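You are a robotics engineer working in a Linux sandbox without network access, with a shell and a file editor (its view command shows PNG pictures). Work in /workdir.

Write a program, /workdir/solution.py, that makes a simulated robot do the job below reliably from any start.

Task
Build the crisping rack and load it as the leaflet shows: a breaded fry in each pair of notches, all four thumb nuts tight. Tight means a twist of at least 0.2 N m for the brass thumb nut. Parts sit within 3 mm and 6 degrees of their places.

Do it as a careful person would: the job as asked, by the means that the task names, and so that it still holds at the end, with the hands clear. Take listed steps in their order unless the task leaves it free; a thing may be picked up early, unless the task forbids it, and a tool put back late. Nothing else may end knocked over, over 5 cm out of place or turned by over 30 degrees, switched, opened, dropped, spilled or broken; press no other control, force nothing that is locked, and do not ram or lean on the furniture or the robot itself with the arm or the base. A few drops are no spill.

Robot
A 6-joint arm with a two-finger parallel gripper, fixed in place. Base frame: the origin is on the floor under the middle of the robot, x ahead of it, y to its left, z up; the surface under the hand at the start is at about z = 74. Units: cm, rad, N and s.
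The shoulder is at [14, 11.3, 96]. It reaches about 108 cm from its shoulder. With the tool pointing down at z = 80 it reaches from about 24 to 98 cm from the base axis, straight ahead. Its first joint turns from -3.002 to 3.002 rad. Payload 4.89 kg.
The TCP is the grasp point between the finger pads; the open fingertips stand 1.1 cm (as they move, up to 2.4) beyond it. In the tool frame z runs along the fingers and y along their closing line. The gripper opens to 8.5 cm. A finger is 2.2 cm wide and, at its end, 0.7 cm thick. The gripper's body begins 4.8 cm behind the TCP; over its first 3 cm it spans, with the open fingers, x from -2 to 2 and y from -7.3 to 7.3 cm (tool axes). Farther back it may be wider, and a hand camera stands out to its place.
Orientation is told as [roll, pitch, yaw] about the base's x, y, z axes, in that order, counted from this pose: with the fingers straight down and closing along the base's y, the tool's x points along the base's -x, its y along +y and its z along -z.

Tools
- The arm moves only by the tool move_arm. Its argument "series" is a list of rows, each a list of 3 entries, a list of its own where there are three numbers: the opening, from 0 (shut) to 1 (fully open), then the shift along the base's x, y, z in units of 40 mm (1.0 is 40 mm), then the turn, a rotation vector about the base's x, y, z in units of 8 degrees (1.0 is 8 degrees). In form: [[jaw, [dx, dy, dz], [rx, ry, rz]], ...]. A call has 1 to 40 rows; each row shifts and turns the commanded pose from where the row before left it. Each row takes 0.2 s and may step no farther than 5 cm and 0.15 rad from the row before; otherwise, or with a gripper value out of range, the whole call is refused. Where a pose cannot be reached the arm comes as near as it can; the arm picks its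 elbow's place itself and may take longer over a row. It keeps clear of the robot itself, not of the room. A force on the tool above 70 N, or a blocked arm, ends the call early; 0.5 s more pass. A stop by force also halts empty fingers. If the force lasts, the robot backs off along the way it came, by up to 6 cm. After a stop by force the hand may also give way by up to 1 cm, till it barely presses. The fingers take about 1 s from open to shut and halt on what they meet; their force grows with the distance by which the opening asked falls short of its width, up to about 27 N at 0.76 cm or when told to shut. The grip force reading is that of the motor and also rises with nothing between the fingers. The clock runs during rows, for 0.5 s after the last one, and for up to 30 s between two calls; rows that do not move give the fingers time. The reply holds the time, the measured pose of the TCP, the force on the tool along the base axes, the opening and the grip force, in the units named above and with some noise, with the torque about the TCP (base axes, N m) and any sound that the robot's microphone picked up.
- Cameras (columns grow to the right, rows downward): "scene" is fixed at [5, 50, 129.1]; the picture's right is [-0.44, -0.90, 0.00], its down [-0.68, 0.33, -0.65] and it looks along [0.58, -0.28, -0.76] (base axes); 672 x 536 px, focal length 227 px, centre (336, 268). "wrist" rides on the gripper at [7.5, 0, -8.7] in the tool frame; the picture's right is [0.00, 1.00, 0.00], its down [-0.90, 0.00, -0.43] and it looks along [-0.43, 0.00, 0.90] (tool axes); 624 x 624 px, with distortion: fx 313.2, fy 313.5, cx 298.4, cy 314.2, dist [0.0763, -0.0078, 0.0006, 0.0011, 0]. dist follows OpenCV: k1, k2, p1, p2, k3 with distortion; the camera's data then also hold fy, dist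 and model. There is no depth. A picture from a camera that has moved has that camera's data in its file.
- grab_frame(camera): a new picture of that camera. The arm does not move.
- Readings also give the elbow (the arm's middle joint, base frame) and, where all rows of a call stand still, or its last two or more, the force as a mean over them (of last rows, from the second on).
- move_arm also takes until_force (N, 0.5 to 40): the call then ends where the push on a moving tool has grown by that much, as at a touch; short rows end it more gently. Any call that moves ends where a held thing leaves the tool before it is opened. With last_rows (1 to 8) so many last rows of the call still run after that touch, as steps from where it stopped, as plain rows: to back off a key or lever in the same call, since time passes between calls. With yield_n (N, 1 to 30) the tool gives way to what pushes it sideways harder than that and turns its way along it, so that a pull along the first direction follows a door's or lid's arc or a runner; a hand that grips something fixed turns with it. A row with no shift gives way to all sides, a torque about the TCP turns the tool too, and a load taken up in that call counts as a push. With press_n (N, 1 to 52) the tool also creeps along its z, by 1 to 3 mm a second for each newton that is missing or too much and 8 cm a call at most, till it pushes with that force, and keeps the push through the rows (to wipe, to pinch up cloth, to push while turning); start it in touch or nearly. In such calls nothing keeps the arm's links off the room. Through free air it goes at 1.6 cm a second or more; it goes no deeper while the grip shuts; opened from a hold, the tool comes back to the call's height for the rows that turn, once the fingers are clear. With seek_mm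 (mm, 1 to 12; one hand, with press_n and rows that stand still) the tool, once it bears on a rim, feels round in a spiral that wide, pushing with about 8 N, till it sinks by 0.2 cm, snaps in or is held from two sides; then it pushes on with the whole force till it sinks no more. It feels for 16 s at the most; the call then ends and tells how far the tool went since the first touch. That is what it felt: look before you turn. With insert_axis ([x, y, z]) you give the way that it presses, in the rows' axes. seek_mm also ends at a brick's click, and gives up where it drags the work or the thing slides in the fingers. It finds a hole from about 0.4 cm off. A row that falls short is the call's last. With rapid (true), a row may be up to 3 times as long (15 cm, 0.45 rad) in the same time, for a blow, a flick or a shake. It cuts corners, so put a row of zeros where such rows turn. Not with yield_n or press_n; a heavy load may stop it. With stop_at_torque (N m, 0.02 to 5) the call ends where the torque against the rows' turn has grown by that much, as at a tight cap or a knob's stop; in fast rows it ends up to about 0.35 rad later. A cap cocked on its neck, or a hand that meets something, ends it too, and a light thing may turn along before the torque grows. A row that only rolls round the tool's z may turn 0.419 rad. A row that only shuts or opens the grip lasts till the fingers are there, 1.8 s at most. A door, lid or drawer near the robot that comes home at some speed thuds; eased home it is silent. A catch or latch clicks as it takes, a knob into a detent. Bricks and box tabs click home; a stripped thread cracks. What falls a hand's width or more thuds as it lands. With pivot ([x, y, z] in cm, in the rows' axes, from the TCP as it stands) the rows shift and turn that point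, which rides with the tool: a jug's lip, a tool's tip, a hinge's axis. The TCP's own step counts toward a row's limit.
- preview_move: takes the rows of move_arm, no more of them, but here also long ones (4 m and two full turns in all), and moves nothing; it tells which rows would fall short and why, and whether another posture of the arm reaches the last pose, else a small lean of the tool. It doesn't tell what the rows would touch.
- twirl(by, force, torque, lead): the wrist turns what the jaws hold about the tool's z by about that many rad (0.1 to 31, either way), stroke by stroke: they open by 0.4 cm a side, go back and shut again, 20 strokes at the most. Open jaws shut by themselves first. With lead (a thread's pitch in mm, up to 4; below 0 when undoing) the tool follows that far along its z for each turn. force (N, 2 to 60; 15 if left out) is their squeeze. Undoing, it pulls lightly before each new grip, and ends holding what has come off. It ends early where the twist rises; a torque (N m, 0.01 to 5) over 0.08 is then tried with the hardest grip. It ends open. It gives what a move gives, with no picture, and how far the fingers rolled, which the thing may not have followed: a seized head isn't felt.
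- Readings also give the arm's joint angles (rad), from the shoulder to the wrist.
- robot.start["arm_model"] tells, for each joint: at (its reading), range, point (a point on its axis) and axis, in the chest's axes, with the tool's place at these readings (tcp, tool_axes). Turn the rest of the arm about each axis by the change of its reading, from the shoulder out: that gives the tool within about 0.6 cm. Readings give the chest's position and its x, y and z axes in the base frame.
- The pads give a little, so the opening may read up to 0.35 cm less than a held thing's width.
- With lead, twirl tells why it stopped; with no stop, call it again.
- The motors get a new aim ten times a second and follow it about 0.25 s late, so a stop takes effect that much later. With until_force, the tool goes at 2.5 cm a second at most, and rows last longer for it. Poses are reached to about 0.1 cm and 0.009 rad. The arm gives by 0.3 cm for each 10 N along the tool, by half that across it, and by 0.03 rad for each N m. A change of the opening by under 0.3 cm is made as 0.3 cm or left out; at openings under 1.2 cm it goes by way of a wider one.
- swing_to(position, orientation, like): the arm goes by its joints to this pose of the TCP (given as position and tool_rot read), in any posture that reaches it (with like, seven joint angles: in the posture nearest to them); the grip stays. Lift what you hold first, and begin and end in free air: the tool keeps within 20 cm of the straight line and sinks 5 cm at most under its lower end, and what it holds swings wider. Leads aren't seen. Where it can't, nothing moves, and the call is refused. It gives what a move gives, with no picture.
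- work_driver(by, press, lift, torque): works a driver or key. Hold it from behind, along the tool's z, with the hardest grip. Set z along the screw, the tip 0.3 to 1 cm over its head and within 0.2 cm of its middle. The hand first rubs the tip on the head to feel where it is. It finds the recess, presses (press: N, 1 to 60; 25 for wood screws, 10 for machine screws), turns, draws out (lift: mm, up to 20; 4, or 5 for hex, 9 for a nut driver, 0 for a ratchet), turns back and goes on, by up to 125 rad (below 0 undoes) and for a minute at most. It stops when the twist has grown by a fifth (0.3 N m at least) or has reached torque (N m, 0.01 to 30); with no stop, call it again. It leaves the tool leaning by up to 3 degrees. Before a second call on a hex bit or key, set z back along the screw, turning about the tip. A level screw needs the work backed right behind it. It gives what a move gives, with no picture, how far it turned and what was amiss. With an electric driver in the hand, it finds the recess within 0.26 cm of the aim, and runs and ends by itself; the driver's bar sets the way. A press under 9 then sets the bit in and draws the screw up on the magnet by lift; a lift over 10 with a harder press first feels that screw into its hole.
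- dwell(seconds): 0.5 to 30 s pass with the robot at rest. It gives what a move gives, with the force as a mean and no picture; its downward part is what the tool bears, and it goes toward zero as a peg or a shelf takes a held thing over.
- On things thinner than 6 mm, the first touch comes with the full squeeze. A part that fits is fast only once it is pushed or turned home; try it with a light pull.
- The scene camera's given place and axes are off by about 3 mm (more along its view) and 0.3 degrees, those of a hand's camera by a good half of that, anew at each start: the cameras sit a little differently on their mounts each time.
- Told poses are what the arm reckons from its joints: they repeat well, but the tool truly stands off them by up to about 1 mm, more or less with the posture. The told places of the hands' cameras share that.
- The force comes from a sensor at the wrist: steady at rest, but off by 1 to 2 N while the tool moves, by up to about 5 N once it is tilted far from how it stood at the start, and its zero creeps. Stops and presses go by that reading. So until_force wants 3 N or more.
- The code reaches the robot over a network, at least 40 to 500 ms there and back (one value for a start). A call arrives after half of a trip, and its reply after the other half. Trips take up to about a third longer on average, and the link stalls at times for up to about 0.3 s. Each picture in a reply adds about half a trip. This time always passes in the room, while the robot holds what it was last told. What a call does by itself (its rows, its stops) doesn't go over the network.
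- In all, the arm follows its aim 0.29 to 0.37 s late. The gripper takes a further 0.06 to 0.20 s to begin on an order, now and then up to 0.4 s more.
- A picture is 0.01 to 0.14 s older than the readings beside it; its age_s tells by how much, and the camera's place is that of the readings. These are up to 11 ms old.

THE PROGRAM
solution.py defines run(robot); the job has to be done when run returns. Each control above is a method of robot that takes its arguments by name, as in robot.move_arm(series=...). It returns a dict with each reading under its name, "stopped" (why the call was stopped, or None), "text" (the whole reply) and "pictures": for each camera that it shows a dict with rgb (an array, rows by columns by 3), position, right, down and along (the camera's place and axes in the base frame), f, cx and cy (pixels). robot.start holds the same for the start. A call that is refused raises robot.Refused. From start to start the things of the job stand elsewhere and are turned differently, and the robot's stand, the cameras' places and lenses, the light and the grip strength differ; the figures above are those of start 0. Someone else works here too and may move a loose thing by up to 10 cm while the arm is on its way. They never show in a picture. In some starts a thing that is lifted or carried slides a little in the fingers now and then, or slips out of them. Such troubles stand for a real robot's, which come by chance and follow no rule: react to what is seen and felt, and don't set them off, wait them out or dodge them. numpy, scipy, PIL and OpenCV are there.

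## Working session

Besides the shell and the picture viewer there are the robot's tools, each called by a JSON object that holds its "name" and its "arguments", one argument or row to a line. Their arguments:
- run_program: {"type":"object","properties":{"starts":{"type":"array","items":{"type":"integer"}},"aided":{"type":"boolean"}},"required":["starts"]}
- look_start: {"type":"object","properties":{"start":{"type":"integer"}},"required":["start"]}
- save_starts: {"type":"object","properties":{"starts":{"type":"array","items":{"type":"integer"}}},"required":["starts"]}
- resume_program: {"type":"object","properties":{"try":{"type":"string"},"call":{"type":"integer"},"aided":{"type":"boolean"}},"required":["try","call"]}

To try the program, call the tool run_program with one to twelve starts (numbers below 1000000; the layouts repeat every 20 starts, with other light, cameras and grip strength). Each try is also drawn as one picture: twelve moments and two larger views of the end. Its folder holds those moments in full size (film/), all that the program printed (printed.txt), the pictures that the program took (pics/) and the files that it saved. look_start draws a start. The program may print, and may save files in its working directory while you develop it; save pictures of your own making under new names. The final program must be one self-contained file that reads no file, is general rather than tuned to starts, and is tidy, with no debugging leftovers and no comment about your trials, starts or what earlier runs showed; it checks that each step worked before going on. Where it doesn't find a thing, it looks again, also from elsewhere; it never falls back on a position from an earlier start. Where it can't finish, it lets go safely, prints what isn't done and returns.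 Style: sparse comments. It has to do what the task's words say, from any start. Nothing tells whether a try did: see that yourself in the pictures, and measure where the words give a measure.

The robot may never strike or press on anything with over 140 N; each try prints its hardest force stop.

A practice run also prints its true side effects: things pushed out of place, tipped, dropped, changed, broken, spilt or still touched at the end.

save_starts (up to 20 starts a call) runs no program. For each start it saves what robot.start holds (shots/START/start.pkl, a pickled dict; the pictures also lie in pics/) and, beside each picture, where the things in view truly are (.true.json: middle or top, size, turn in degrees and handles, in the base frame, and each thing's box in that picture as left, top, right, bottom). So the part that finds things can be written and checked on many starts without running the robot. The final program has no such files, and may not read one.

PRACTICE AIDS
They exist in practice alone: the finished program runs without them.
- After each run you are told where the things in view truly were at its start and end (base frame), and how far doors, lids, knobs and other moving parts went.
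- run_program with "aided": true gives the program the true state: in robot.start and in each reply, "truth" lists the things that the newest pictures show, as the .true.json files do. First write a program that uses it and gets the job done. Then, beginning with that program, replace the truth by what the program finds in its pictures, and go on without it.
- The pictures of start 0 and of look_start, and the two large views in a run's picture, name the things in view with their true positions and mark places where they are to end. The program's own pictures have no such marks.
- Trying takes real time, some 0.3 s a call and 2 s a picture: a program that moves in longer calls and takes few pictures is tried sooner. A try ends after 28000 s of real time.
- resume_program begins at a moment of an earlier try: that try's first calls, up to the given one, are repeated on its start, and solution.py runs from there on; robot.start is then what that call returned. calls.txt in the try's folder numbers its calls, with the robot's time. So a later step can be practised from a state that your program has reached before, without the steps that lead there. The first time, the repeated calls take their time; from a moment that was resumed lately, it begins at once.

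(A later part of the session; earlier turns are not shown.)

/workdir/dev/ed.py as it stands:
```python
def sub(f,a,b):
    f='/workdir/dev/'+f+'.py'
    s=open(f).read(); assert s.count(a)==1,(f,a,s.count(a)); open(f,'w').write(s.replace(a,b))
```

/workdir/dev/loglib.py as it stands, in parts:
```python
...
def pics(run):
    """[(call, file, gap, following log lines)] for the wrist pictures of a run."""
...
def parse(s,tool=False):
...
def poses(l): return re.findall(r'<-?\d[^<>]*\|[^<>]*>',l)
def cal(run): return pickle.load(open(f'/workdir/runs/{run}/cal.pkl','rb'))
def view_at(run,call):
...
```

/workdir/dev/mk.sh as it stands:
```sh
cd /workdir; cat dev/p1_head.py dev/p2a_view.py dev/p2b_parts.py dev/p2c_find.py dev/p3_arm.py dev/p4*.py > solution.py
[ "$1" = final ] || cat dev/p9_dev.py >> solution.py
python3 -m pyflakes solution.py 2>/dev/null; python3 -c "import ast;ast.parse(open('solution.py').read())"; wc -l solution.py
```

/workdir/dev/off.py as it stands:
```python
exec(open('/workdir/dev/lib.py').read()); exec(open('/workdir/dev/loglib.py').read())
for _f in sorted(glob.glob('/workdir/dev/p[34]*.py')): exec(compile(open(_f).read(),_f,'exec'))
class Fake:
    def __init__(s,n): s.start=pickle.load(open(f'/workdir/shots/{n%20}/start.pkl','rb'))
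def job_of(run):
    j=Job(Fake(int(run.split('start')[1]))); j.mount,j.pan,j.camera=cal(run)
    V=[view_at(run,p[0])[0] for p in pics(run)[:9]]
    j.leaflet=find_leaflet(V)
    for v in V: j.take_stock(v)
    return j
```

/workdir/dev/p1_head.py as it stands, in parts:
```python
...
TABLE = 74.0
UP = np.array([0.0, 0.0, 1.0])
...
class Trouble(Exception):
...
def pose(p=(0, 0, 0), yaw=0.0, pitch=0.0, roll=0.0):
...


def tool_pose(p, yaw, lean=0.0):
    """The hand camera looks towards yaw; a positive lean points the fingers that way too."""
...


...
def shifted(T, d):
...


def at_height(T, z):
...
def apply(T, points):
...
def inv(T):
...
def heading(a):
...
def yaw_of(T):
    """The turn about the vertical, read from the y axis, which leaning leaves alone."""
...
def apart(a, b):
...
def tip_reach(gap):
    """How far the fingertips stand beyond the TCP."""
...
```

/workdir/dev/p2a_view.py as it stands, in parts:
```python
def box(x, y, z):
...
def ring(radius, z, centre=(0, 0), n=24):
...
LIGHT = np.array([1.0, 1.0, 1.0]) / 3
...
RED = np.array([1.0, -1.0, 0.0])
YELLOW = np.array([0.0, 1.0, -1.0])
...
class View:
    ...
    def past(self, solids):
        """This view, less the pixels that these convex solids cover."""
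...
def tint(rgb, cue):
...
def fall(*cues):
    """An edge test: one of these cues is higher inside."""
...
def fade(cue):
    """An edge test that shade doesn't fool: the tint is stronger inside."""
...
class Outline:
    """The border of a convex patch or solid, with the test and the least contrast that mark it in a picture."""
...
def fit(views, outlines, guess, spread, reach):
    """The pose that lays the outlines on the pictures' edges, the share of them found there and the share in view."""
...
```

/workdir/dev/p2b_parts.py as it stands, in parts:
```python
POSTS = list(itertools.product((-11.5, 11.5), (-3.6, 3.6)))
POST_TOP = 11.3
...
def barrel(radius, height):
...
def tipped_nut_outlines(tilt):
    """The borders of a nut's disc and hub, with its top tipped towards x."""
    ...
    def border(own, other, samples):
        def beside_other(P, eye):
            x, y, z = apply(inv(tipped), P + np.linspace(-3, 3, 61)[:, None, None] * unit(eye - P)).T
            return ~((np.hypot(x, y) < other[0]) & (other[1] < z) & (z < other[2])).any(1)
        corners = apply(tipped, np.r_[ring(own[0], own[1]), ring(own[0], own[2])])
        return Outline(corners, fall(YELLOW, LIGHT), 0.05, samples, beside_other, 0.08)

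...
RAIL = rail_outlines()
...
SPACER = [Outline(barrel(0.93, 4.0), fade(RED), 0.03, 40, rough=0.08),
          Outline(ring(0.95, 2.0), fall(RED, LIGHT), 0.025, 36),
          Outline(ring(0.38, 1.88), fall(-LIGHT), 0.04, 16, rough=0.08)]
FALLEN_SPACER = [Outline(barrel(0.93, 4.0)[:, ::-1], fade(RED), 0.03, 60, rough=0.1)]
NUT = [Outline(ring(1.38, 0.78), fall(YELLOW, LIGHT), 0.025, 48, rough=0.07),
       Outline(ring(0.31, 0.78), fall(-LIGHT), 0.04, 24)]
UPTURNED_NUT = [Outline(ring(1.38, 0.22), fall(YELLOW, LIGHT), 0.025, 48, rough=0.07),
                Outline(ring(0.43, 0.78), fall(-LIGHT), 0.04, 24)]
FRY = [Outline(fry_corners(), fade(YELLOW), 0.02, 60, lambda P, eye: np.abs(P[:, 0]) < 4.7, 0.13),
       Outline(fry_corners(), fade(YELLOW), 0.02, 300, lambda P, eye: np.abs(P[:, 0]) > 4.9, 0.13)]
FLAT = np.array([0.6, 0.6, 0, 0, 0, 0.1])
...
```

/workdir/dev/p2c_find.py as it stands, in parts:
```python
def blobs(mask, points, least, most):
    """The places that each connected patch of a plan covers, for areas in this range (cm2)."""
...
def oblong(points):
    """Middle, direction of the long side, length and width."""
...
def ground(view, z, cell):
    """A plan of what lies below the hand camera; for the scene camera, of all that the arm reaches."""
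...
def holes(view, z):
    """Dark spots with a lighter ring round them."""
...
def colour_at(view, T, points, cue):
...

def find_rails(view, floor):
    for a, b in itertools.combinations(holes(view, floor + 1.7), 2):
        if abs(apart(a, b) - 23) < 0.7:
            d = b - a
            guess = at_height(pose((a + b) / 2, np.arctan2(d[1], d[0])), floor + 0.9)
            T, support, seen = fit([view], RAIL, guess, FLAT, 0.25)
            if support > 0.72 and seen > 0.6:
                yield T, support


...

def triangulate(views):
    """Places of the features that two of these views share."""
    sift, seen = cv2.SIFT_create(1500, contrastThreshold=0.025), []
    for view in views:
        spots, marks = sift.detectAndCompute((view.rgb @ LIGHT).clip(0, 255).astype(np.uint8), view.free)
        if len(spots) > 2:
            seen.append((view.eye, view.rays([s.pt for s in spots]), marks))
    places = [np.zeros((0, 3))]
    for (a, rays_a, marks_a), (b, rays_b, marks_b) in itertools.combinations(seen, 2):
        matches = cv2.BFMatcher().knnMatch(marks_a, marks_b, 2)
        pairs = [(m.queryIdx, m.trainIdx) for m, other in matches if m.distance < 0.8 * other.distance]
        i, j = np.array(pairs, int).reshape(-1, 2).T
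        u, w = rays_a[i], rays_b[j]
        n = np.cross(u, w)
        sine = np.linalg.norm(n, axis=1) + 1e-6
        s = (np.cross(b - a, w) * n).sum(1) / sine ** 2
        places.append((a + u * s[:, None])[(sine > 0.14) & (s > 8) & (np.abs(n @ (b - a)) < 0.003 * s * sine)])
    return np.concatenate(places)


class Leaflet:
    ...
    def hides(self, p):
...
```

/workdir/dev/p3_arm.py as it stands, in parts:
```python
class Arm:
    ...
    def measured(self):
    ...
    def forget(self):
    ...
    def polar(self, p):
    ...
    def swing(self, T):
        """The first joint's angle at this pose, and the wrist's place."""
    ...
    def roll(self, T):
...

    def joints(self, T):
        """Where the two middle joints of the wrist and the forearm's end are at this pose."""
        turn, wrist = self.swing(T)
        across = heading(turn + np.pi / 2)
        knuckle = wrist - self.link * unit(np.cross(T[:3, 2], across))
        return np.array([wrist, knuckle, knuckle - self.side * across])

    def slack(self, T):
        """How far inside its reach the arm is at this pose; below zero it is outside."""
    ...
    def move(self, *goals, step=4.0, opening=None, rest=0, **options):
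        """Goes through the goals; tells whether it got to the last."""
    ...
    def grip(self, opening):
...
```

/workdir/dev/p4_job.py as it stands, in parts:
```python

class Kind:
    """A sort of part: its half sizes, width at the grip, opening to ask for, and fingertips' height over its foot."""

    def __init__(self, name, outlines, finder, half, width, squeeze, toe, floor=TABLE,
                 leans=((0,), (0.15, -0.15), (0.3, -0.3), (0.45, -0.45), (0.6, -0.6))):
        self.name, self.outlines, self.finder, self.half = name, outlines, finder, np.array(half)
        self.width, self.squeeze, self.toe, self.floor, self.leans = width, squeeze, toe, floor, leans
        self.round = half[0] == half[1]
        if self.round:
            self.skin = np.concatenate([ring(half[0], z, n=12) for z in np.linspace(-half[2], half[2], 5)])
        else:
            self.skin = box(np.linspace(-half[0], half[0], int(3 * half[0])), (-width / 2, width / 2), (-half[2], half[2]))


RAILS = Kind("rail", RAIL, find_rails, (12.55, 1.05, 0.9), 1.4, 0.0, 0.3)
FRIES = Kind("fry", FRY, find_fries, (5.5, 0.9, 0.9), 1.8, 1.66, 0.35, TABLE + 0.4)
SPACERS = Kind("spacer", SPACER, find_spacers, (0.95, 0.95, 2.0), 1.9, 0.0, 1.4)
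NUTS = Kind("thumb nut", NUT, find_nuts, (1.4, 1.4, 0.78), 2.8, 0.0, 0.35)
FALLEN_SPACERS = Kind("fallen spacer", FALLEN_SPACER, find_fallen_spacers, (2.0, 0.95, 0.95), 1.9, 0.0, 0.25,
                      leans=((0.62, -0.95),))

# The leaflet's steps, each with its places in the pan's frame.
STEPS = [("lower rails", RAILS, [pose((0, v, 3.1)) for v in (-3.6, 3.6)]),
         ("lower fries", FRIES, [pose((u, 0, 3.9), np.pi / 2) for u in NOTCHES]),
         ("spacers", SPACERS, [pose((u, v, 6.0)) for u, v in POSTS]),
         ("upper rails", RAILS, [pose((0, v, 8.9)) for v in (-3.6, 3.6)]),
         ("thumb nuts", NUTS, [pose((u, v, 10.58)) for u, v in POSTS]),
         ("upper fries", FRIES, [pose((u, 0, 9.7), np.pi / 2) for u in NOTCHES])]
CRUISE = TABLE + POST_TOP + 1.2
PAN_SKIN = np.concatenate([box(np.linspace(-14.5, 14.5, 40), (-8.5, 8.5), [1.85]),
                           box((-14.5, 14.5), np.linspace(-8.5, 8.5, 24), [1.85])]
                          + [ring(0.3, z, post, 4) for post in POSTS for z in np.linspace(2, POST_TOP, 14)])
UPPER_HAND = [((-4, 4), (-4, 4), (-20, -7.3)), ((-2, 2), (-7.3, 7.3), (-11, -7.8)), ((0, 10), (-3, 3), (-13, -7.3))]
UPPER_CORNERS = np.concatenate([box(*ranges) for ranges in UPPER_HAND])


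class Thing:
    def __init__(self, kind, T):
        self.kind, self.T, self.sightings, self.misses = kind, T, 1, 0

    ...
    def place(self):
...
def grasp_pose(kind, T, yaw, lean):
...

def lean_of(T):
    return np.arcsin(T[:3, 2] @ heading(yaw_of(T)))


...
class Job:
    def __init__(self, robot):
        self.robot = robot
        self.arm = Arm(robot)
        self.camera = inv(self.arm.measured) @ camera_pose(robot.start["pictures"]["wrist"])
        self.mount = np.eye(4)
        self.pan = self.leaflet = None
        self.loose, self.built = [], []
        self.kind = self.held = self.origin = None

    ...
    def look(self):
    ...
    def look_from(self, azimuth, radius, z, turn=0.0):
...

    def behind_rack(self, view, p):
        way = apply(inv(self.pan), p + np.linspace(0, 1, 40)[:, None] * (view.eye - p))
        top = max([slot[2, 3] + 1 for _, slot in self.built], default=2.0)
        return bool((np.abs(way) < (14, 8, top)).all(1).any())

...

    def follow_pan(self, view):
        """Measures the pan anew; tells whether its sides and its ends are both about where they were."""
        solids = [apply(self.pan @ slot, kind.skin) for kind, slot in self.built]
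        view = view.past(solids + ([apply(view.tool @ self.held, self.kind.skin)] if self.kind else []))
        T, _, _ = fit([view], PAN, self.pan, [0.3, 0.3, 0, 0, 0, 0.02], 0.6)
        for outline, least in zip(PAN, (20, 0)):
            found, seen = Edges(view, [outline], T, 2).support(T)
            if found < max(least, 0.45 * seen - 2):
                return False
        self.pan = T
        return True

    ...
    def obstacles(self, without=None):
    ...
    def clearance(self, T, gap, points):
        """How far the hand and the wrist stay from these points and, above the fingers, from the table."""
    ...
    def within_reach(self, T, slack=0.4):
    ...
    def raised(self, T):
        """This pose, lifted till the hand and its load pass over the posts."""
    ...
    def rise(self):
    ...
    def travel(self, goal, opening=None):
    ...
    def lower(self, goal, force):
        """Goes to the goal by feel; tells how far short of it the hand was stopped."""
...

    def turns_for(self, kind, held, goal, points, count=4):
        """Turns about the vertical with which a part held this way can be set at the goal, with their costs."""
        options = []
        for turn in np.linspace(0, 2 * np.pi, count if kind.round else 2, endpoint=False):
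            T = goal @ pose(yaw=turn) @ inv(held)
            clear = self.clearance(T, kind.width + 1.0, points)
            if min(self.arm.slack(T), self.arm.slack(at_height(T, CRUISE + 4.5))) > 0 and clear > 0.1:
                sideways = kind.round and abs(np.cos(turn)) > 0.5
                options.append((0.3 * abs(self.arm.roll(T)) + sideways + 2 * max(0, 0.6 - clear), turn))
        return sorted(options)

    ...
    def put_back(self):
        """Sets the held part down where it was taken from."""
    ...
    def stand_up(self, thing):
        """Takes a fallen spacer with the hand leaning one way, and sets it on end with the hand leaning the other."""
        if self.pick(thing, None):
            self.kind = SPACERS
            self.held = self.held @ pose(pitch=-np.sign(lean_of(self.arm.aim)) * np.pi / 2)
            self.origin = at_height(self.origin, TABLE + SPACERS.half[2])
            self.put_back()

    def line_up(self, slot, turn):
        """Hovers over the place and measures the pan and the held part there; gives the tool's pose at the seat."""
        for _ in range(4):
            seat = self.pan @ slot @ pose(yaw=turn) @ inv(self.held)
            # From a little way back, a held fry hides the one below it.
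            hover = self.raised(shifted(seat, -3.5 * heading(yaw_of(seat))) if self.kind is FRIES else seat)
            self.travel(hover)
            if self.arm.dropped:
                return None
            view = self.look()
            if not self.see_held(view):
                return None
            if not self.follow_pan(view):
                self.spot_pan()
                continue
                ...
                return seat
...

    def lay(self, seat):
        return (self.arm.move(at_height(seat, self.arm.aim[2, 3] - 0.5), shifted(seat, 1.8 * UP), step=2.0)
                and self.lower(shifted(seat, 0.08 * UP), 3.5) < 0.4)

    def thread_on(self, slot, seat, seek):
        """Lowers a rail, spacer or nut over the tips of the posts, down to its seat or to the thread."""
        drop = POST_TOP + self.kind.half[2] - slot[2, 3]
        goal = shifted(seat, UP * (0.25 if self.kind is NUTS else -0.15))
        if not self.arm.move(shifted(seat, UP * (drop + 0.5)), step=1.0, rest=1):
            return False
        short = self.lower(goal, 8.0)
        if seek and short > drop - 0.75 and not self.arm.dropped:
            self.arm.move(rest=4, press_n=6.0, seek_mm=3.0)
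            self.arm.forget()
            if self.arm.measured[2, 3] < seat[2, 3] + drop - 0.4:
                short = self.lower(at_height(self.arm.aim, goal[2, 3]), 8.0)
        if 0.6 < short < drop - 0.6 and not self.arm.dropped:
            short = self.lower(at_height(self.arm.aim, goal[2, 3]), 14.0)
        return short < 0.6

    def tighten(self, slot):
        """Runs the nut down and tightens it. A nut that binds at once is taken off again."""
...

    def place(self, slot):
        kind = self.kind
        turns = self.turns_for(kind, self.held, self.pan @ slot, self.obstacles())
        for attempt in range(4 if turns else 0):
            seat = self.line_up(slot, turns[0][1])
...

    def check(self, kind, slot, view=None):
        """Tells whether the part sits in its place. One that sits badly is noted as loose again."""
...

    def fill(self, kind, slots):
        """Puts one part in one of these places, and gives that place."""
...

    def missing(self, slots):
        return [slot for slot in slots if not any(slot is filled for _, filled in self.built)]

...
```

View /workdir/dev/a.jpg

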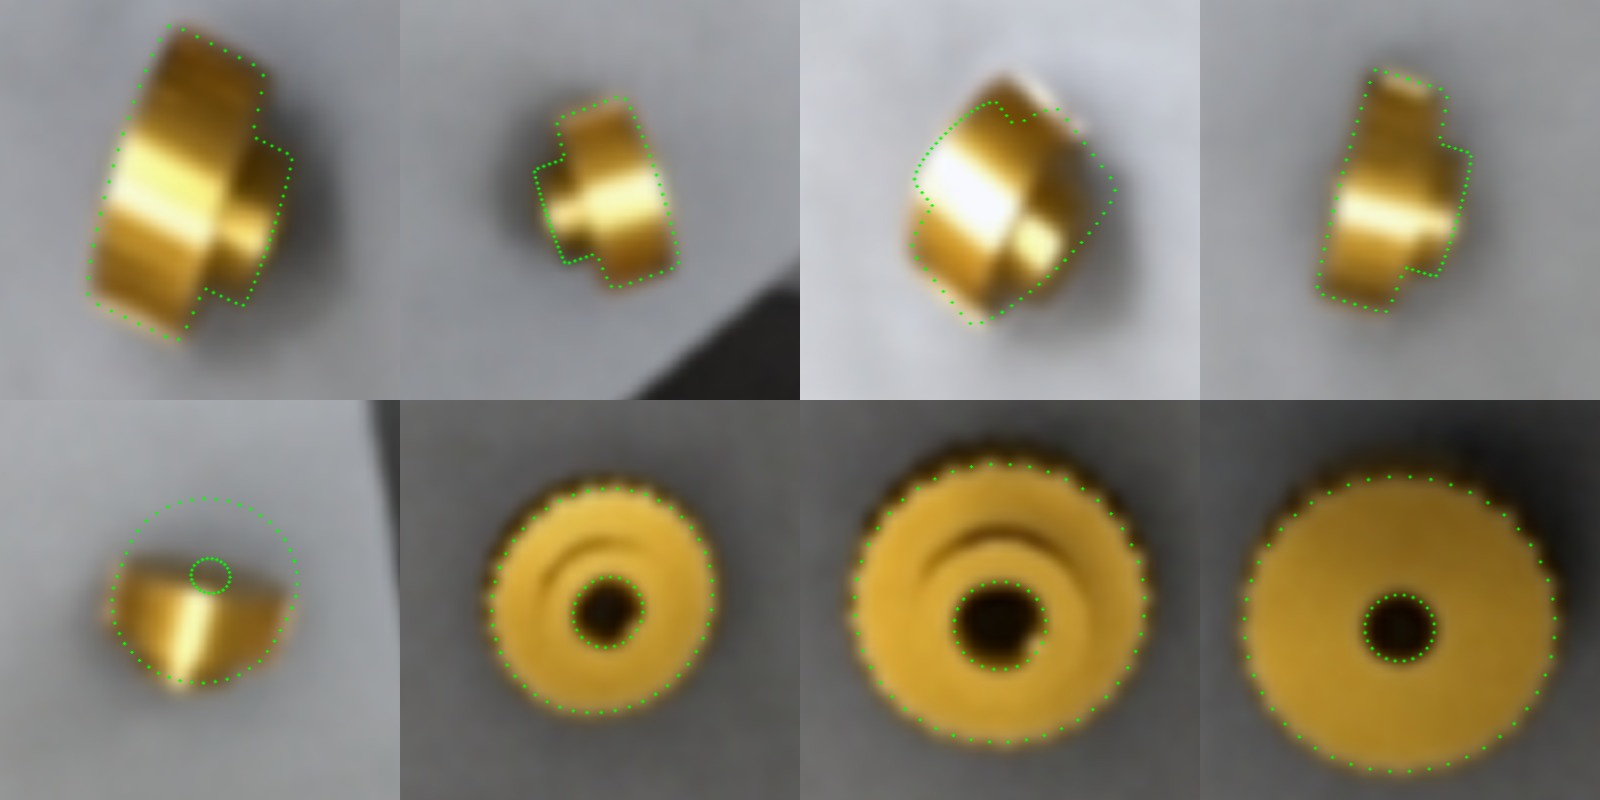

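```bash
cd /workdir; awk '/#27[0-9] /{f=1} f' runs/018_start103/log.txt | cut -c1-175 | grep -vE "stock|follow_pan" | tail -48 | head -40; grep -B1 -A9 "> thread_on" runs/018_start103/log.txt | grep -E "thread_on|lower|seek" | cut -c1-150 | head -16
```

```text
  #302 move_arm 3  t 530.7 [65.56, 30.22, 86.06] [-0.004, -0.449, 0.806] F [0.4, 0.9, 0.2] gap 2.79 0.2 
 < place -> True 
 #303 move_arm 2  t 531.8 [65.57, 30.21, 89.19] [-0.004, -0.449, 0.806] F [0.8, 0.8, -0.4] gap 2.79 0.1 
 > check fry <6.60 0.00 9.70|0.000 0.000 1.571> None
  #304 move_arm 6  t 533.8 [69.82, 34.64, 94.73] [-0.004, -0.002, 0.808] F [-0.1, -0.1, -0.7] gap 2.79 0.1 
  #305 picture wrist
  = seated view fry <6.60 0.00 9.70|0.000 0.000 1.571> -> (False <65.93 30.64 83.70|0.000 0.000 -2.326>) sup 0.74 seen 1.00
  #306 move_arm 15  t 537.7 [70.02, 26.8, 98.75] [0.003, 0.001, -0.763] F [-0.2, 0.3, -0.9] gap 2.79 0.1 
  #307 picture wrist
  = seated view fry <6.60 0.00 9.70|0.000 0.000 1.571> -> (True <66.10 30.80 83.70|0.000 0.000 -2.344>) sup 0.63 seen 1.00
 < check -> True 
< fill -> <6.60 0.00 9.70|0.000 0.000 1.571> 
#308 move_arm 15  t 541.7 [74.77, 30.1, 98.98] [0.002, 0.005, 0.799] F [-0.2, 0.0, -1.0] gap 8.53 0.1 
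#309 picture wrist
> check thumb nut <-11.50 -3.60 10.58|0.000 0.000 0.000> view
 = seated view thumb nut <-11.50 -3.60 11.18|0.000 0.000 0.000> -> (True <81.64 20.70 85.25|0.000 0.000 2.370>) sup 0.97 seen 1.00
< check -> True 
> check thumb nut <-11.50 3.60 10.58|0.000 0.000 0.000> view
 = seated view thumb nut <-11.50 3.60 11.18|0.000 0.000 0.000> -> (True <76.64 15.55 85.23|0.000 0.000 2.370>) sup 0.93 seen 1.00
< check -> True 
> check thumb nut <11.50 -3.60 10.58|0.000 0.000 0.000> view
 = seated view thumb nut <11.50 -3.60 11.18|0.000 0.000 0.000> -> (True <65.17 36.76 85.12|0.000 0.000 2.370>) sup 0.93 seen 1.00
< check -> True 
> check thumb nut <11.50 3.60 10.58|0.000 0.000 0.000> view
 = seated view thumb nut <11.50 3.60 11.18|0.000 0.000 0.000> -> (True <60.14 31.59 85.11|0.000 0.000 2.370>) sup 0.87 seen 1.00
< check -> True 
> check fry <-6.60 0.00 9.70|0.000 0.000 1.571> view
 = seated view fry <-6.60 0.00 9.70|0.000 0.000 1.571> -> (True <75.62 21.42 83.70|0.000 0.000 -2.353>) sup 0.93 seen 1.00
< check -> True 
> check fry <-2.20 0.00 9.70|0.000 0.000 1.571> view
 = seated view fry <-2.20 0.00 9.70|0.000 0.000 1.571> -> (True <72.46 24.57 83.70|0.000 0.000 -2.333>) sup 0.80 seen 1.00
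< check -> True 
> check fry <2.20 0.00 9.70|0.000 0.000 1.571> view
 = seated view fry <2.20 0.00 9.70|0.000 0.000 1.571> -> (True <69.27 27.68 83.70|0.000 0.000 -2.335>) sup 0.65 seen 1.00
< check -> True 
> check fry <6.60 0.00 9.70|0.000 0.000 1.571> view
 = seated view fry <6.60 0.00 9.70|0.000 0.000 1.571> -> (False <65.90 30.65 83.70|0.000 0.000 -2.322>) sup 0.65 seen 1.00
 #310 move_arm 5  t 543.7 [70.02, 34.67, 94.71] [0.002, 0.005, 0.798] F [0.3, -0.1, -0.7] gap 8.53 0.0 
 #311 picture wrist
 = seated view fry <6.60 0.00 9.70|0.000 0.000 1.571> -> (False <65.94 30.67 83.70|0.000 0.000 -2.328>) sup 0.74 seen 1.00
  > thread_on <0.00 -3.60 3.10|0.000 0.000 0.000> <73.59 28.75 78.87|-0.002 -0.000 -0.772> False
   = lower <73.59 28.75 78.72|-0.002 -0.000 -0.772> 8.00 -> 0.00 
  < thread_on -> True 
  > thread_on <0.00 3.60 3.10|0.000 0.000 0.000> <68.56 23.60 78.82|0.002 0.012 -0.772> False
   = lower <68.56 23.60 78.67|0.002 0.012 -0.772> 8.00 -> 9.02 
  < thread_on -> False 
  > thread_on <0.00 3.60 3.10|0.000 0.000 0.000> <68.65 23.58 78.79|0.002 0.042 -0.770> True
   = lower <68.65 23.58 78.64|0.002 0.042 -0.770> 8.00 -> 7.36 
   = lower <68.65 23.58 78.64|0.002 0.042 -0.770> 14.00 -> 0.00 
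  < thread_on -> True 
  > thread_on <-11.50 -3.60 6.00|0.000 0.000 0.000> <81.69 20.83 81.94|0.002 -0.004 0.799> False
   = lower <81.69 20.83 81.79|0.002 -0.004 0.799> 8.00 -> 0.00 
  < thread_on -> True 
  > thread_on <-11.50 3.60 6.00|0.000 0.000 0.000> <76.65 15.61 81.79|-0.002 0.004 0.798> False
   = lower <76.65 15.61 81.64|-0.002 0.004 0.798> 8.00 -> 0.00 
  < thread_on -> True 
```

```bash
cd /workdir; grep -E "^ *(= see_held|= seated view fry|TRUE breaded|< line_up|> lay)" runs/018_start103/log.txt | cut -c1-150 | awk '/TRUE breaded/ && ($NF==0 || 1) {print} /see_held/ {h=$0} /> lay/{print h} /seated/{print}' | grep -vE "TRUE.*, (8[5-9]|9)[0-9.]*\]" | tail -24; tail -30 runs/018_start103/log.txt | cut -c1-130 | grep -E "fill|pick|put|seated|real"; cat runs/018_start103/printed.txt; python3 dev/show.py 4 018_start103:300:65.9,30.6,87:150 018_start103:305:65.9,30.6,83.7:130 018_start103:307:65.9,30.6,83.7:110 018_start103:309:65.9,30.6,83.7:90 2>&1 | tail -1; grep -E "#29[0-9] picture|#30[0-9] picture" runs/018_start103/log.txt | tr '\n' ' '
```

```text
   = see_held view -> True sup 1.00 seen 0.83 held <-0.00 -0.04 1.88|0.000 -0.025 -0.000> at <67.06 25.20 87.52|-0.000 -0.023 0.798>
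  TRUE breaded fry [69.4, 27.8, 77.9] -44.0 0
  = seated view fry <2.20 0.00 3.90|0.000 0.000 1.571> -> (True <69.40 27.67 77.90|0.000 0.000 -2.349>) sup 0.91 seen 1.00
   = see_held view -> True sup 1.00 seen 0.84 held <0.03 -0.04 1.86|0.002 -0.016 0.002> at <63.85 28.26 87.51|0.002 -0.013 0.798>
  TRUE breaded fry [66.2, 30.8, 77.9] -44.0 0
  = seated view fry <6.60 0.00 3.90|0.000 0.000 1.571> -> (True <66.20 30.75 77.90|0.000 0.000 -2.343>) sup 0.91 seen 1.00
   = see_held view -> True sup 1.00 seen 0.83 held <-0.01 -0.05 2.03|0.000 -0.035 -0.001> at <73.29 19.01 87.32|0.002 -0.028 0.801>
  TRUE breaded fry [75.6, 21.5, 83.7] -45.0 0
  = seated view fry <-6.60 0.00 9.70|0.000 0.000 1.571> -> (True <75.55 21.46 83.70|0.000 0.000 -2.349>) sup 0.96 seen 1.00
   = see_held view -> True sup 1.00 seen 0.83 held <0.01 -0.04 1.78|0.004 -0.014 -0.000> at <70.13 22.09 87.53|0.005 -0.016 0.801>
  TRUE breaded fry [72.5, 24.6, 83.7] -44.0 0
  = seated view fry <-2.20 0.00 9.70|0.000 0.000 1.571> -> (True <72.49 24.58 83.70|0.000 0.000 -2.342>) sup 0.82 seen 1.00
   = see_held view -> True sup 1.00 seen 0.84 held <-0.01 -0.05 1.89|0.003 -0.029 -0.001> at <66.96 25.14 87.45|0.004 -0.031 0.802>
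  TRUE breaded fry [69.4, 27.7, 83.7] -44.0 0
  = seated view fry <2.20 0.00 9.70|0.000 0.000 1.571> -> (True <69.35 27.65 83.70|0.000 0.000 -2.351>) sup 0.80 seen 1.00
   = see_held view -> True sup 0.98 seen 0.85 held <0.38 -0.05 2.23|0.000 0.448 -0.001> at <63.81 28.23 87.48|-0.003 -0.001 0.797>
  = seated view fry <6.60 0.00 9.70|0.000 0.000 1.571> -> (False <65.93 30.64 83.70|0.000 0.000 -2.326>) sup 0.74 seen 1.00
  = seated view fry <6.60 0.00 9.70|0.000 0.000 1.571> -> (True <66.10 30.80 83.70|0.000 0.000 -2.344>) sup 0.63 seen 1.00
 = seated view fry <-6.60 0.00 9.70|0.000 0.000 1.571> -> (True <75.62 21.42 83.70|0.000 0.000 -2.353>) sup 0.93 seen 1.00
 = seated view fry <-2.20 0.00 9.70|0.000 0.000 1.571> -> (True <72.46 24.57 83.70|0.000 0.000 -2.333>) sup 0.80 seen 1.00
 = seated view fry <2.20 0.00 9.70|0.000 0.000 1.571> -> (True <69.27 27.68 83.70|0.000 0.000 -2.335>) sup 0.65 seen 1.00
 = seated view fry <6.60 0.00 9.70|0.000 0.000 1.571> -> (False <65.90 30.65 83.70|0.000 0.000 -2.322>) sup 0.65 seen 1.00
 = seated view fry <6.60 0.00 9.70|0.000 0.000 1.571> -> (False <65.94 30.67 83.70|0.000 0.000 -2.328>) sup 0.74 seen 1.00
 = seated view fry <6.60 0.00 9.70|0.000 0.000 1.571> -> (True <66.08 30.73 83.70|0.000 0.000 -2.340>) sup 0.65 seen 1.00
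 = seated view thumb nut <11.50 3.60 11.18|0.000 0.000 0.000> -> (True <60.14 31.59 85.11|0.000 0.000 2.370>) sup 0.87 seen 1.00
 = seated view fry <-6.60 0.00 9.70|0.000 0.000 1.571> -> (True <75.62 21.42 83.70|0.000 0.000 -2.353>) sup 0.93 seen 1.00
 = seated view fry <-2.20 0.00 9.70|0.000 0.000 1.571> -> (True <72.46 24.57 83.70|0.000 0.000 -2.333>) sup 0.80 seen 1.00
 = seated view fry <2.20 0.00 9.70|0.000 0.000 1.571> -> (True <69.27 27.68 83.70|0.000 0.000 -2.335>) sup 0.65 seen 1.00
 = seated view fry <6.60 0.00 9.70|0.000 0.000 1.571> -> (False <65.90 30.65 83.70|0.000 0.000 -2.322>) sup 0.65 seen 1.00
 = seated view fry <6.60 0.00 9.70|0.000 0.000 1.571> -> (False <65.94 30.67 83.70|0.000 0.000 -2.328>) sup 0.74 seen 1.00
 = seated view fry <6.60 0.00 9.70|0.000 0.000 1.571> -> (True <66.08 30.73 83.70|0.000 0.000 -2.340>) sup 0.65 seen 1.00
real 809.7394289970398 {'grab_frame': 138.44557070732117, 'move_arm': 645.6508302688599} 24.723354205
The rack is built, tightened and loaded.
IndexError: list index out of range
  #291 picture wrist   #293 picture wrist    #299 picture wrist   #305 picture wrist   #307 picture wrist #309 picture wrist 
```

```bash
cd /workdir; cat > dev/t25.py <<'E'
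exec(open('/workdir/dev/off.py').read())
R=[[],[]]
for run in sorted(glob.glob('runs/018*'))+sorted(glob.glob('runs/012*')):
    run=run[5:]; out=[]
    M,pan,cam=cal(run)
    for c,f,gap,nxt in pics(run):
        for l in nxt:
            if l.startswith('= follow_pan view -> True'): pan=parse(poses(l)[-1])
            if l.startswith('= seated view fry') and '9.70|' in l:
                v=view_at(run,c)[0]; slot=parse(poses(l)[0]); goal=pan@slot
                vm=v.past([apply(pan@s,FRIES.skin) for s in STEPS[1][2]])
                for k,w in enumerate((v,vm)):
                    T,s,seen=fit([w],FRY,goal,[0.4, 0.2, 0, 0, 0, 0.03],0.5); d=inv(goal)@T
                    R[k].append((d[0,3],d[1,3],yaw_of(d),s,seen))
for r in R:
    r=np.array(r); print(len(r),'std',r.std(0),'absmax',np.abs(r).max(0),'min',r.min(0),'p10',np.percentile(r,10,axis=0),(np.hypot(r[:,0],r[:,1])>0.21).sum())
E
python3 dev/t25.py
```

```text
62 std [0.059 0.062 0.008 0.091 0.001] absmax [0.26  0.159 0.02  0.981 1.01 ] min [-0.019 -0.159 -0.015  0.631  1.   ] p10 [ 0.    -0.092 -0.009  0.721  1.   ] 3
62 std [0.06  0.087 0.008 0.079 0.031] absmax [0.26  0.188 0.02  1.    0.894] min [-0.024 -0.188 -0.02   0.652  0.717] p10 [-0.004 -0.127 -0.008  0.777  0.779] 3
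```

```bash
cd /workdir; python3 - <<'E'
exec(open('/workdir/dev/ed.py').read())
s=open('dev/p2c_find.py').read()
a=s.index('def find_rails('); b=s.index('def triangulate(')
s=s[:a]+'''def find_rails(view, kind):
    for a, b in itertools.combinations(holes(view, kind.level + 0.8), 2):
        if abs(apart(a, b) - 23) < 0.7:
            d = b - a
            guess = at_height(pose((a + b) / 2, np.arctan2(d[1], d[0])), kind.level)
            T, support, seen = fit([view], kind.outlines, guess, FLAT, 0.25)
            if support > 0.72 and seen > 0.6:
                yield T, support


def find_nuts(view, kind):
    for p in holes(view, kind.level + 0.78):
        T, support, seen = fit([view], kind.outlines, at_height(pose(p), kind.level), FLAT * [1, 1, 0, 0, 0, 0], 0.25)
        yellow, light = colour_at(view, T, ring(1.15, 0.5), YELLOW)
        if support > 0.8 and seen > 0.7 and (yellow > 0.08 or light > 200):
            yield T, support


def find_tipped_nuts(view, kind):
    points, rgb, shown = ground(view, kind.level, 0.15)
    brass = cv2.morphologyEx((shown & (tint(rgb, YELLOW) > 0.15)).astype(np.uint8), cv2.MORPH_CLOSE, np.ones((7, 7)))
    for patch in blobs(brass, points, 1.5, 12):
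        middle = np.r_[oblong(patch)[0], kind.level]
        T, support, seen = max((fit([view], kind.outlines, pose(middle, yaw), FLAT * [1, 1, 0, 0, 0, 3], 0.5)
                                for yaw in np.arange(12) * np.pi / 6), key=lambda f: f[1])
        if support > 0.72 and seen > 0.7:
            yield T, support


def red_patches(view, z):
    points, rgb, shown = ground(view, z, 0.15)
    return blobs(shown & (tint(rgb, RED) > 0.12) & (tint(rgb, RED) > 1.3 * tint(rgb, YELLOW)), points, 1.0, 18)


def find_spacers(view, kind):
    for patch in red_patches(view, kind.level):
        guess = pose([*oblong(patch)[0], kind.level])
        T, support, seen = fit([view], kind.outlines, guess, FLAT * [1, 1, 0, 0, 0, 0], 0.5)
        if support > 0.68 and seen > 0.7:
            yield T, support


def find_fallen_spacers(view, kind):
    for patch in red_patches(view, kind.level):
        middle, yaw, _, _ = oblong(patch)
        T, support, seen = max((fit([view], kind.outlines, pose([*middle, kind.level], yaw + turn), FLAT, 0.5)
                                for turn in (-0.4, 0, 0.4)), key=lambda f: f[1])
        if support > 0.7 and seen > 0.8:
            yield T, support


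def find_fries(view, kind):
    points, rgb, shown = ground(view, kind.level, 0.15)
    mask = cv2.morphologyEx((shown & (tint(rgb, YELLOW) > 0.06)).astype(np.uint8), cv2.MORPH_OPEN, np.ones((5, 5)))
    for patch in blobs(mask, points, 10, 55):
        middle, yaw, length, breadth = oblong(patch)
        if 9 < length < 14.5 and breadth < 4.5:
            T, support, seen = fit([view], kind.outlines, pose([*middle, kind.level], yaw), FLAT, 0.5)
            if support > 0.62 and seen > 0.8:
                yield T, support


'''+s[b:]
open('dev/p2c_find.py','w').write(s)
sub('p2b_parts','''        return Outline(corners, fall(YELLOW, LIGHT), 0.05, samples, beside_other, 0.08)''',
'''        return Outline(corners, lambda *sides: np.maximum(fade(YELLOW)(*sides), fall(LIGHT)(*sides)), 0.04, samples,
                       beside_other, 0.1)''')
sub('p3_arm','''    def joints(self, T):''','''    def strain(self, T):
        """A cost that favours a mildly turned last joint, and the wrist on the robot's side of the hand."""
        return 0.35 * abs(self.roll(T)) + 0.08 * (self.polar(self.swing(T)[1])[0] - self.polar(T[:3, 3])[0])

    def joints(self, T):''')

s=open('dev/p4_job.py').read()
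a=s.index('class Kind:'); b=s.index("# The leaflet's steps")
s=s[:a]+'''class Kind:
    """A sort of part as it lies: its half sizes, its width at the grip, and the fingertips' height over its foot.

    One that has fallen over becomes another kind when it is tipped. Each of its tips is a turn of the hand from
    its x axis and the pitch, in the frame so turned, of the side that is to come up.
    """

    def __init__(self, name, outlines, finder, half, width, toe, squeeze=0.0, floor=TABLE, becomes=None, tips=()):
        self.name, self.outlines, self.finder, self.half = name, outlines, finder, np.array(half)
        self.width, self.toe, self.squeeze, self.level = width, toe, squeeze, floor + half[2]
        self.becomes, self.tips, self.part = becomes, tips, becomes.part if becomes else self
        self.round = half[0] == half[1]
        if self.round:
            self.skin = np.concatenate([ring(half[0], z, n=12) for z in np.linspace(-half[2], half[2], 5)])
        else:
            self.skin = box(np.linspace(-half[0], half[0], int(3 * half[0])), (-width / 2, width / 2), (-half[2], half[2]))


QUARTER = np.pi / 2
ALL_ROUND = np.arange(24) * np.pi / 12
RAILS = Kind("rail", RAIL, find_rails, (12.55, 1.05, 0.9), 1.4, 0.3)
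FRIES = Kind("fry", FRY, find_fries, (5.5, 0.9, 0.9), 1.8, 0.35, squeeze=1.66, floor=TABLE + 0.4)
SPACERS = Kind("spacer", SPACER, find_spacers, (0.95, 0.95, 2.0), 1.9, 1.4)
NUTS = Kind("thumb nut", NUT, find_nuts, (1.4, 1.4, 0.78), 2.8, 0.35)
FALLEN_SPACERS = Kind("fallen spacer", FALLEN_SPACER, find_fallen_spacers, (2.0, 0.95, 0.95), 1.9, 0.2,
                      becomes=SPACERS, tips=list(itertools.product((0, np.pi), (QUARTER, -QUARTER))))
NUTS_ON_EDGE = Kind("nut on edge", tipped_nut_outlines(QUARTER), find_tipped_nuts, (0.78, 1.4, 1.4), 2.8, 0.2,
                    becomes=NUTS, tips=[(0, QUARTER), (np.pi, -QUARTER)])
LEANING_NUTS = Kind("leaning nut", tipped_nut_outlines(0.73), find_tipped_nuts, (1.5, 1.4, 1.09), 2.8, 0.2,
                    becomes=NUTS, tips=[(0, 0.73), (np.pi, -0.73)])
UPTURNED_NUTS = Kind("upturned nut", UPTURNED_NUT, find_nuts, (1.4, 1.4, 0.78), 2.8, 0.15,
                     becomes=NUTS_ON_EDGE, tips=[(turn, QUARTER) for turn in ALL_ROUND])
KINDS = [RAILS, FRIES, SPACERS, NUTS, FALLEN_SPACERS, NUTS_ON_EDGE, LEANING_NUTS, UPTURNED_NUTS]
LEANS = [(0,), (0.15, -0.15), (0.3, -0.3), (0.45, -0.45), (0.6, -0.6), (-0.75,), (-0.9,)]

'''+s[b:]
open('dev/p4_job.py','w').write(s)
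sub('p4_job','''PAN_SKIN = np.concatenate([box(np.linspace(-14.5, 14.5, 40), (-8.5, 8.5), [1.85]),
                           box((-14.5, 14.5), np.linspace(-8.5, 8.5, 24), [1.85])]
                          + [ring(0.3, z, post, 4) for post in POSTS for z in np.linspace(2, POST_TOP, 14)])''',
'''PAN_SKIN = np.concatenate([box(np.linspace(-14.5, 14.5, 40), (-8.5, -8.0, 8.0, 8.5), (0.9, 1.85)),
                           box((-14.5, -14.0, 14.0, 14.5), np.linspace(-8.5, 8.5, 24), (0.9, 1.85))]
                          + [ring(0.3, z, post, 4) for post in POSTS for z in np.linspace(0.5, POST_TOP, 16)])''')
sub('p4_job','''        self.kind, self.T, self.sightings, self.misses = kind, T, 1, 0''','''        self.kind, self.T, self.sightings = kind, T, 0''')
sub('p4_job','''def lean_of(T):''','''def tipping_pose(kind, T, yaw, tip):
    """A leaning grasp from which the pads clear the table both before and after the part is tipped.

    The hand leans less towards its camera than away from it.
    """
    angle = abs(tip)
    lean = angle * (0.605 if tip > 0 else 0.395)
    up = kind.toe - kind.half[2] + 1.1 * np.sin(lean)
    ahead = (up * np.cos(angle) + kind.becomes.half[2] - kind.toe - 1.1 * np.sin(angle - lean)) / np.sin(angle)
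    P = tool_pose(T[:3, 3] + up * UP - np.sign(tip) * ahead * heading(yaw), yaw, -np.sign(tip) * lean)
    return shifted(P, -tip_reach(0) * P[:3, 2])


def grasps(thing):
    """Groups of grasps, the better ones first, each with the angle by which it lets the part be tipped."""
    kind, yaw = thing.kind, yaw_of(thing.T)
    yield [(tipping_pose(kind, thing.T, yaw + turn, tip), tip) for turn, tip in kind.tips]
    for leans in LEANS:
        yield [(grasp_pose(kind, thing.T, yaw + turn, lean), 0.0)
               for lean in leans for turn in (ALL_ROUND if kind.round else (0, np.pi))]


def lean_of(T):''')
sub('p4_job','''        self.loose, self.built = [], []
        self.kind = self.held = self.origin = None''','''        self.loose, self.built, self.spots, self.failed = [], [], [], []
        self.kind = self.held = None''')
s=open('dev/p4_job.py').read()
a=s.index('    def behind_rack('); b=s.index('    def follow_pan(')
s=s[:a]+'''    def solids(self):
        feet = [apply(self.pan @ pose((*post, 1.1)), barrel(1.2, 2.2)) for post in POSTS]
        return feet + [apply(self.pan @ slot, kind.skin) for kind, slot in self.built]

    def in_pan(self, p):
        return (np.abs(apply(inv(self.pan), p)[:2]) < (14.5, 8.5)).all()

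    def take_stock(self, view, part=None):
        """Notes the loose parts in this view, and fallen ones of this sort; gives those that it saw."""
        view, seen = view.past(self.solids()), []
        finds = [(support - 0.05 * (kind is not kind.part), kind, T) for kind in KINDS if kind.part in (kind, part)
                 for T, support in kind.finder(view, kind)]
        for _, kind, T in sorted(finds, key=lambda f: -f[0]):
            if self.leaflet and self.leaflet.hides(T[:3, 3]) or self.in_pan(T[:3, 3]) and kind.part is not part:
                continue
            if any(apart(t.place, T[:3, 3]) < (1.6 if t.kind is kind else 2.3) for t in seen):
                continue
            thing = next((t for t in self.loose if t.kind.part is kind.part and apart(t.place, T[:3, 3]) < 1.6), None)
            if thing is None:
                thing = Thing(kind, T)
                self.loose.append(thing)
            thing.kind, thing.T, thing.sightings = kind, T, thing.sightings + 1
            seen.append(thing)
        return seen

    def search(self, part, everywhere=True):
        """Looks round the hand, then over the table, till a part of this sort turns up that wasn't known."""
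        r, a = self.arm.polar(self.pan[:3, 3])
        here, towards = self.arm.polar(self.arm.aim[:3, 3])
        spots = [(towards, here + 4, TABLE + 21, 0.0), (towards, here, TABLE + 28, 2.4)]
        if everywhere:
            spots += [(a + side, r + out, TABLE + z, turn) for z, turn in ((30, 0.0), (24, 1.5), (24, -1.5))
                      for side, out in ((0.42, 10), (0.42, -18), (0, -22), (-0.4, -18), (-0.4, 12), (0, 12), (0, 0))]
        for spot in spots:
            known = list(self.loose)
            if any(t.kind.part is part and t not in known for t in self.take_stock(self.look_from(*spot), part)):
                return True
        return False

'''+s[b:]
a=s.index('    def turns_for('); b=s.index('    def line_up(')
s=s[:a]+'''    def turns_for(self, kind, held, goal, points, count):
        """Turns about the vertical with which a part held this way can be set at the goal, with their costs."""
        options = []
        for turn in np.linspace(0, 2 * np.pi, 2 if kind.half[0] > 2 else count, endpoint=False):
            T = goal @ pose(yaw=turn) @ inv(held)
            clear = self.clearance(T, kind.width + 1.0, points)
            if min(self.arm.slack(T), self.arm.slack(at_height(T, CRUISE + 4.5))) > 0 and clear > 0.1:
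                sideways = count == 4 and abs(np.cos(turn)) > 0.5 and kind.round
                options.append((self.arm.strain(T) + sideways + 2 * max(0, 0.6 - clear), turn))
        return sorted(options)

    def grasp_for(self, thing, slot):
        """The cost, pose, opening and tip of the best grasp that also serves at this place, or None."""
        kind, points = thing.kind, self.obstacles(thing)
        for group in grasps(thing):
            options, turns = [], {}
            for T, tip in group:
                if min(self.arm.slack(T), self.arm.slack(shifted(T, 4.5 * UP))) < 0.2:
                    continue
                lean = round(lean_of(T), 2)
                if lean not in turns:
                    held = inv(T) @ pose(thing.place, yaw_of(T))
                    turns[lean] = [(0, 0)] if kind.becomes else self.turns_for(kind, held, self.pan @ slot, points, 4)
                failures = sum(apart(F[:3, 3], T[:3, 3]) < 1.5 and abs(F[:3, 1] @ T[:3, 1]) > 0.8 for F in self.failed)
                for gap in (kind.width + 1.5, kind.width + 0.8) if turns[lean] else ():
                    clear = self.clearance(T, gap, points)
                    if clear > 0.1:
                        cost = 8 * abs(lean) + self.arm.strain(T) + 3 * max(0, 1.2 - clear) - 1.8 * gap + 4 * failures
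                        options.append((cost + turns[lean][0][0], T, gap, tip))
            for option in sorted(options, key=lambda o: o[0]):
                if all(self.clearance(shifted(option[1], z * UP), option[2], points) > 0 for z in (2, 4, 7)):
                    return option
        return None

    def choose(self, part, slots):
        options = []
        for thing in [t for t in self.loose if t.kind.part is part]:
            def distance(slot):
                return apart(thing.place, (self.pan @ slot)[:3, 3])
            for slot in sorted(slots, key=distance) if part.round else slots:
                grasp = self.grasp_for(thing, slot)
                if grasp:
                    options.append((grasp[0] + 0.03 * distance(slot) + (thing.sightings < 2), thing, slot))
                    break
        return min(options, key=lambda o: o[0])[1:] if options else (None, None)

    def let_go(self):
        self.arm.grip(self.kind.width + 1.0)
        self.kind = self.held = None

    def close_in(self, thing, slot):
        """Hovers over the part and measures it from there; gives the grasp, or None if it has gone."""
        grasp = self.grasp_for(thing, slot)
        for _ in range(4):
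            if grasp is None:
                break
            _, T, gap, tip = grasp
            hover = tool_pose(T[:3, 3], yaw_of(T), -0.15 if tip else max(-0.3, lean_of(T)))
            self.travel(self.within_reach(self.raised(hover)), gap)
            before, view = thing.place, self.look()
            if thing not in self.take_stock(view, thing.kind.part):
                T, support, seen = fit([view], thing.kind.outlines, thing.T, FLAT, 0.5)
                if support < 0.62 or seen < 0.4 or thing.kind.becomes:
                    break
                thing.T = T
            grasp = self.grasp_for(thing, slot)
            if apart(before, thing.place) < 0.7:
                return grasp
        return None

    def take_hold(self, kind, gap):
        """Shuts on the part, and a little further each time that a soft one gives way."""
        for more in (0.0, 0.06, 0.12) if kind.squeeze else (0.0,):
            width = self.arm.grip(kind.squeeze - more)
            if -0.4 < width - kind.width < 0.25 and self.arm.reply["grip_force"] > 0.7 and not self.arm.dropped:
                return True
            self.arm.grip(gap)
        return False

    def pick(self, thing, slot):
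        grasp = self.close_in(thing, slot)
        self.loose.remove(thing)
        if grasp is None:
            return False
        kind, (_, T, gap, tip) = thing.kind, grasp
        if np.abs(T[:3, :3] - self.arm.aim[:3, :3]).max() > 0.1:
            self.travel(self.within_reach(self.raised(T)), gap)
        over = shifted(T, UP * (2 * kind.half[2] - kind.toe + 1.0))
        way = [shifted(over, 2 * UP)] * (apart(over[:3, 3], self.arm.aim[:3, 3]) > 2)
        if not self.arm.move(*way, over, step=2.0, opening=gap) or self.lower(T, 4.0) > 0.25 or not self.take_hold(kind, gap):
            self.failed.append(T)
            return False
        if not self.in_pan(thing.place):
            self.spots.append((kind.part, thing.T))
        self.kind = kind.becomes if tip else kind
        self.held = inv(self.arm.measured) @ pose(thing.place, yaw_of(self.arm.measured), tip)
        self.held[1, 3] = 0.0
        return True

    def put_down(self):
        """Sets the held part on the table, at the roomiest of the places where parts have lain."""
        kind, points, options = self.kind, self.obstacles(), []
        others = cKDTree(points)
        for part, spot in self.spots:
            spot = at_height(spot, kind.level)
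            room = others.query(apply(spot, kind.skin))[0].min()
            if room > 0.5 and (part is kind.part or kind.half[0] <= 2 and part is not FRIES):
                cost = 0.3 * abs(self.arm.polar(spot[:3, 3])[0] - 56) + 0.05 * apart(spot[:3, 3], self.arm.aim[:3, 3])
                options += [(cost + more - min(room, 10), spot @ pose(yaw=turn) @ inv(self.held))
                            for more, turn in self.turns_for(kind, self.held, spot, points, 12)]
        if not options:
            raise Trouble(f"there is no room to put the {kind.part.name} down")
        goal = min(options, key=lambda o: o[0])[1]
        self.travel(self.within_reach(self.raised(goal)))
        if not self.arm.dropped and self.arm.move(shifted(goal, 4 * UP), shifted(goal, 2 * UP), step=2.0):
            self.lower(shifted(goal, -0.3 * UP), 3.5)
        self.let_go()

'''+s[b:]
a=s.index('    def lay('); b=s.index('    def tighten(')
s=s[:a]+'''    def lay(self, seat):
        return self.arm.move(at_height(seat, self.arm.aim[2, 3] - 0.5)) and self.lower(shifted(seat, 0.08 * UP), 3.5) < 0.4

    def thread_on(self, slot, seat, seek):
        """Lowers a rail, spacer or nut over the tips of the posts, till it bears on its seat or on the thread."""
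        rest = 0.6 * (self.kind is NUTS)
        drop = POST_TOP + self.kind.half[2] - slot[2, 3] - rest + 0.5
        goal = shifted(seat, UP * (rest - 0.5))
        if not self.arm.move(shifted(goal, UP * (drop + 0.5)), step=1.0, rest=1):
            return False
        short = self.lower(goal, 8.0)
        if seek and short > max(drop - 0.6, 0.9) and not self.arm.dropped:
            self.arm.move(rest=4, press_n=6.0, seek_mm=3.0)
            self.arm.forget()
            if self.arm.measured[2, 3] < goal[2, 3] + drop - 0.4:
                short = self.lower(at_height(self.arm.aim, goal[2, 3]), 8.0)
        if 0.9 < short < drop - 0.45 and not self.arm.dropped:
            short = self.lower(at_height(self.arm.aim, goal[2, 3]), 14.0)
        return short < 0.9 and self.arm.reply["stopped"] is not None

'''+s[b:]
a=s.index('    def fill('); b=s.index('    def missing(')
s=s[:a]+'''    def fill(self, part, slots):
        """Puts one part in one of these places, and gives that place."""
        for _ in range(16):
            thing, slot = self.choose(part, slots)
            if thing is None:
                if not self.search(part):
                    raise Trouble(f"no {part.name} is to be seen where the hand can take it")
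                continue
            if self.pick(thing, slot) and thing.kind is part and self.place(slot):
                self.rise()
                if self.check(part, slot, None if part is FRIES else self.look()):
                    return slot
                continue
            if self.kind and not self.arm.dropped and self.arm.gap > part.width - 0.5:
                self.put_down()
            self.kind = self.held = None
            self.search(part, everywhere=False)
        raise Trouble(f"a {part.name} would not go into its place")

'''+s[b:]
open('dev/p4_job.py','w').write(s)
sub('p4_job','''        solids = [apply(self.pan @ slot, kind.skin) for kind, slot in self.built]
        view = view.past(solids + (''','''        view = view.past(self.solids() + (''')
sub('p4_job','self.pan @ slot, self.obstacles())\n        for attempt','self.pan @ slot, self.obstacles(), 4)\n        for attempt')
sub('p4_job','            self.put_back()\n        radius','            self.put_down()\n        radius')
E
sh dev/mk.sh; grep -n "put_back\|origin\|misses" dev/p4_job.py; grep -h "thread_on thumb\|thread_on <.*10.58" -A3 runs/018_start10[2358]/log.txt | grep -E "until_force" | cut -c1-200 | head -5
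```

```text
1400 solution.py
   #198 move_arm 4 {'until_force': 8.0} t 438.3 [65.48, 19.38, 87.2] [0.004, -0.005, 0.819] F [0.0, 0.8, 0.7] gap 2.57 37.1 stopped in row 4: the force on the tool changed by as much as was asked; the
   #211 move_arm 4 {'until_force': 8.0} t 461.9 [60.51, 14.04, 87.23] [0.003, 0.0, 0.815] F [0.2, 0.5, 0.6] gap 2.69 37.8 stopped in row 4: the force on the tool changed by as much as was asked; the c
   #224 move_arm 4 {'until_force': 8.0} t 485.3 [48.68, 35.03, 87.21] [0.004, -0.014, 0.817] F [-0.5, 0.6, 0.9] gap 2.69 36.8 stopped in row 4: the force on the tool changed by as much as was asked; t
   #246 move_arm 4 {'until_force': 8.0} t 524.2 [43.74, 29.61, 88.02] [-0.003, 0.014, 0.817] F [0.4, 0.8, 0.6] gap 2.64 36.9 stopped in row 4: the force on the tool changed by as much as was asked; th
   #251 move_arm 4 {'until_force': 8.0} t 531.0 [43.79, 29.81, 87.13] [0.003, 0.019, 0.817] F [1.7, 4.0, 0.1] gap 2.59 36.5 stopped in row 4: the force on the tool changed by as much as was asked; the
```

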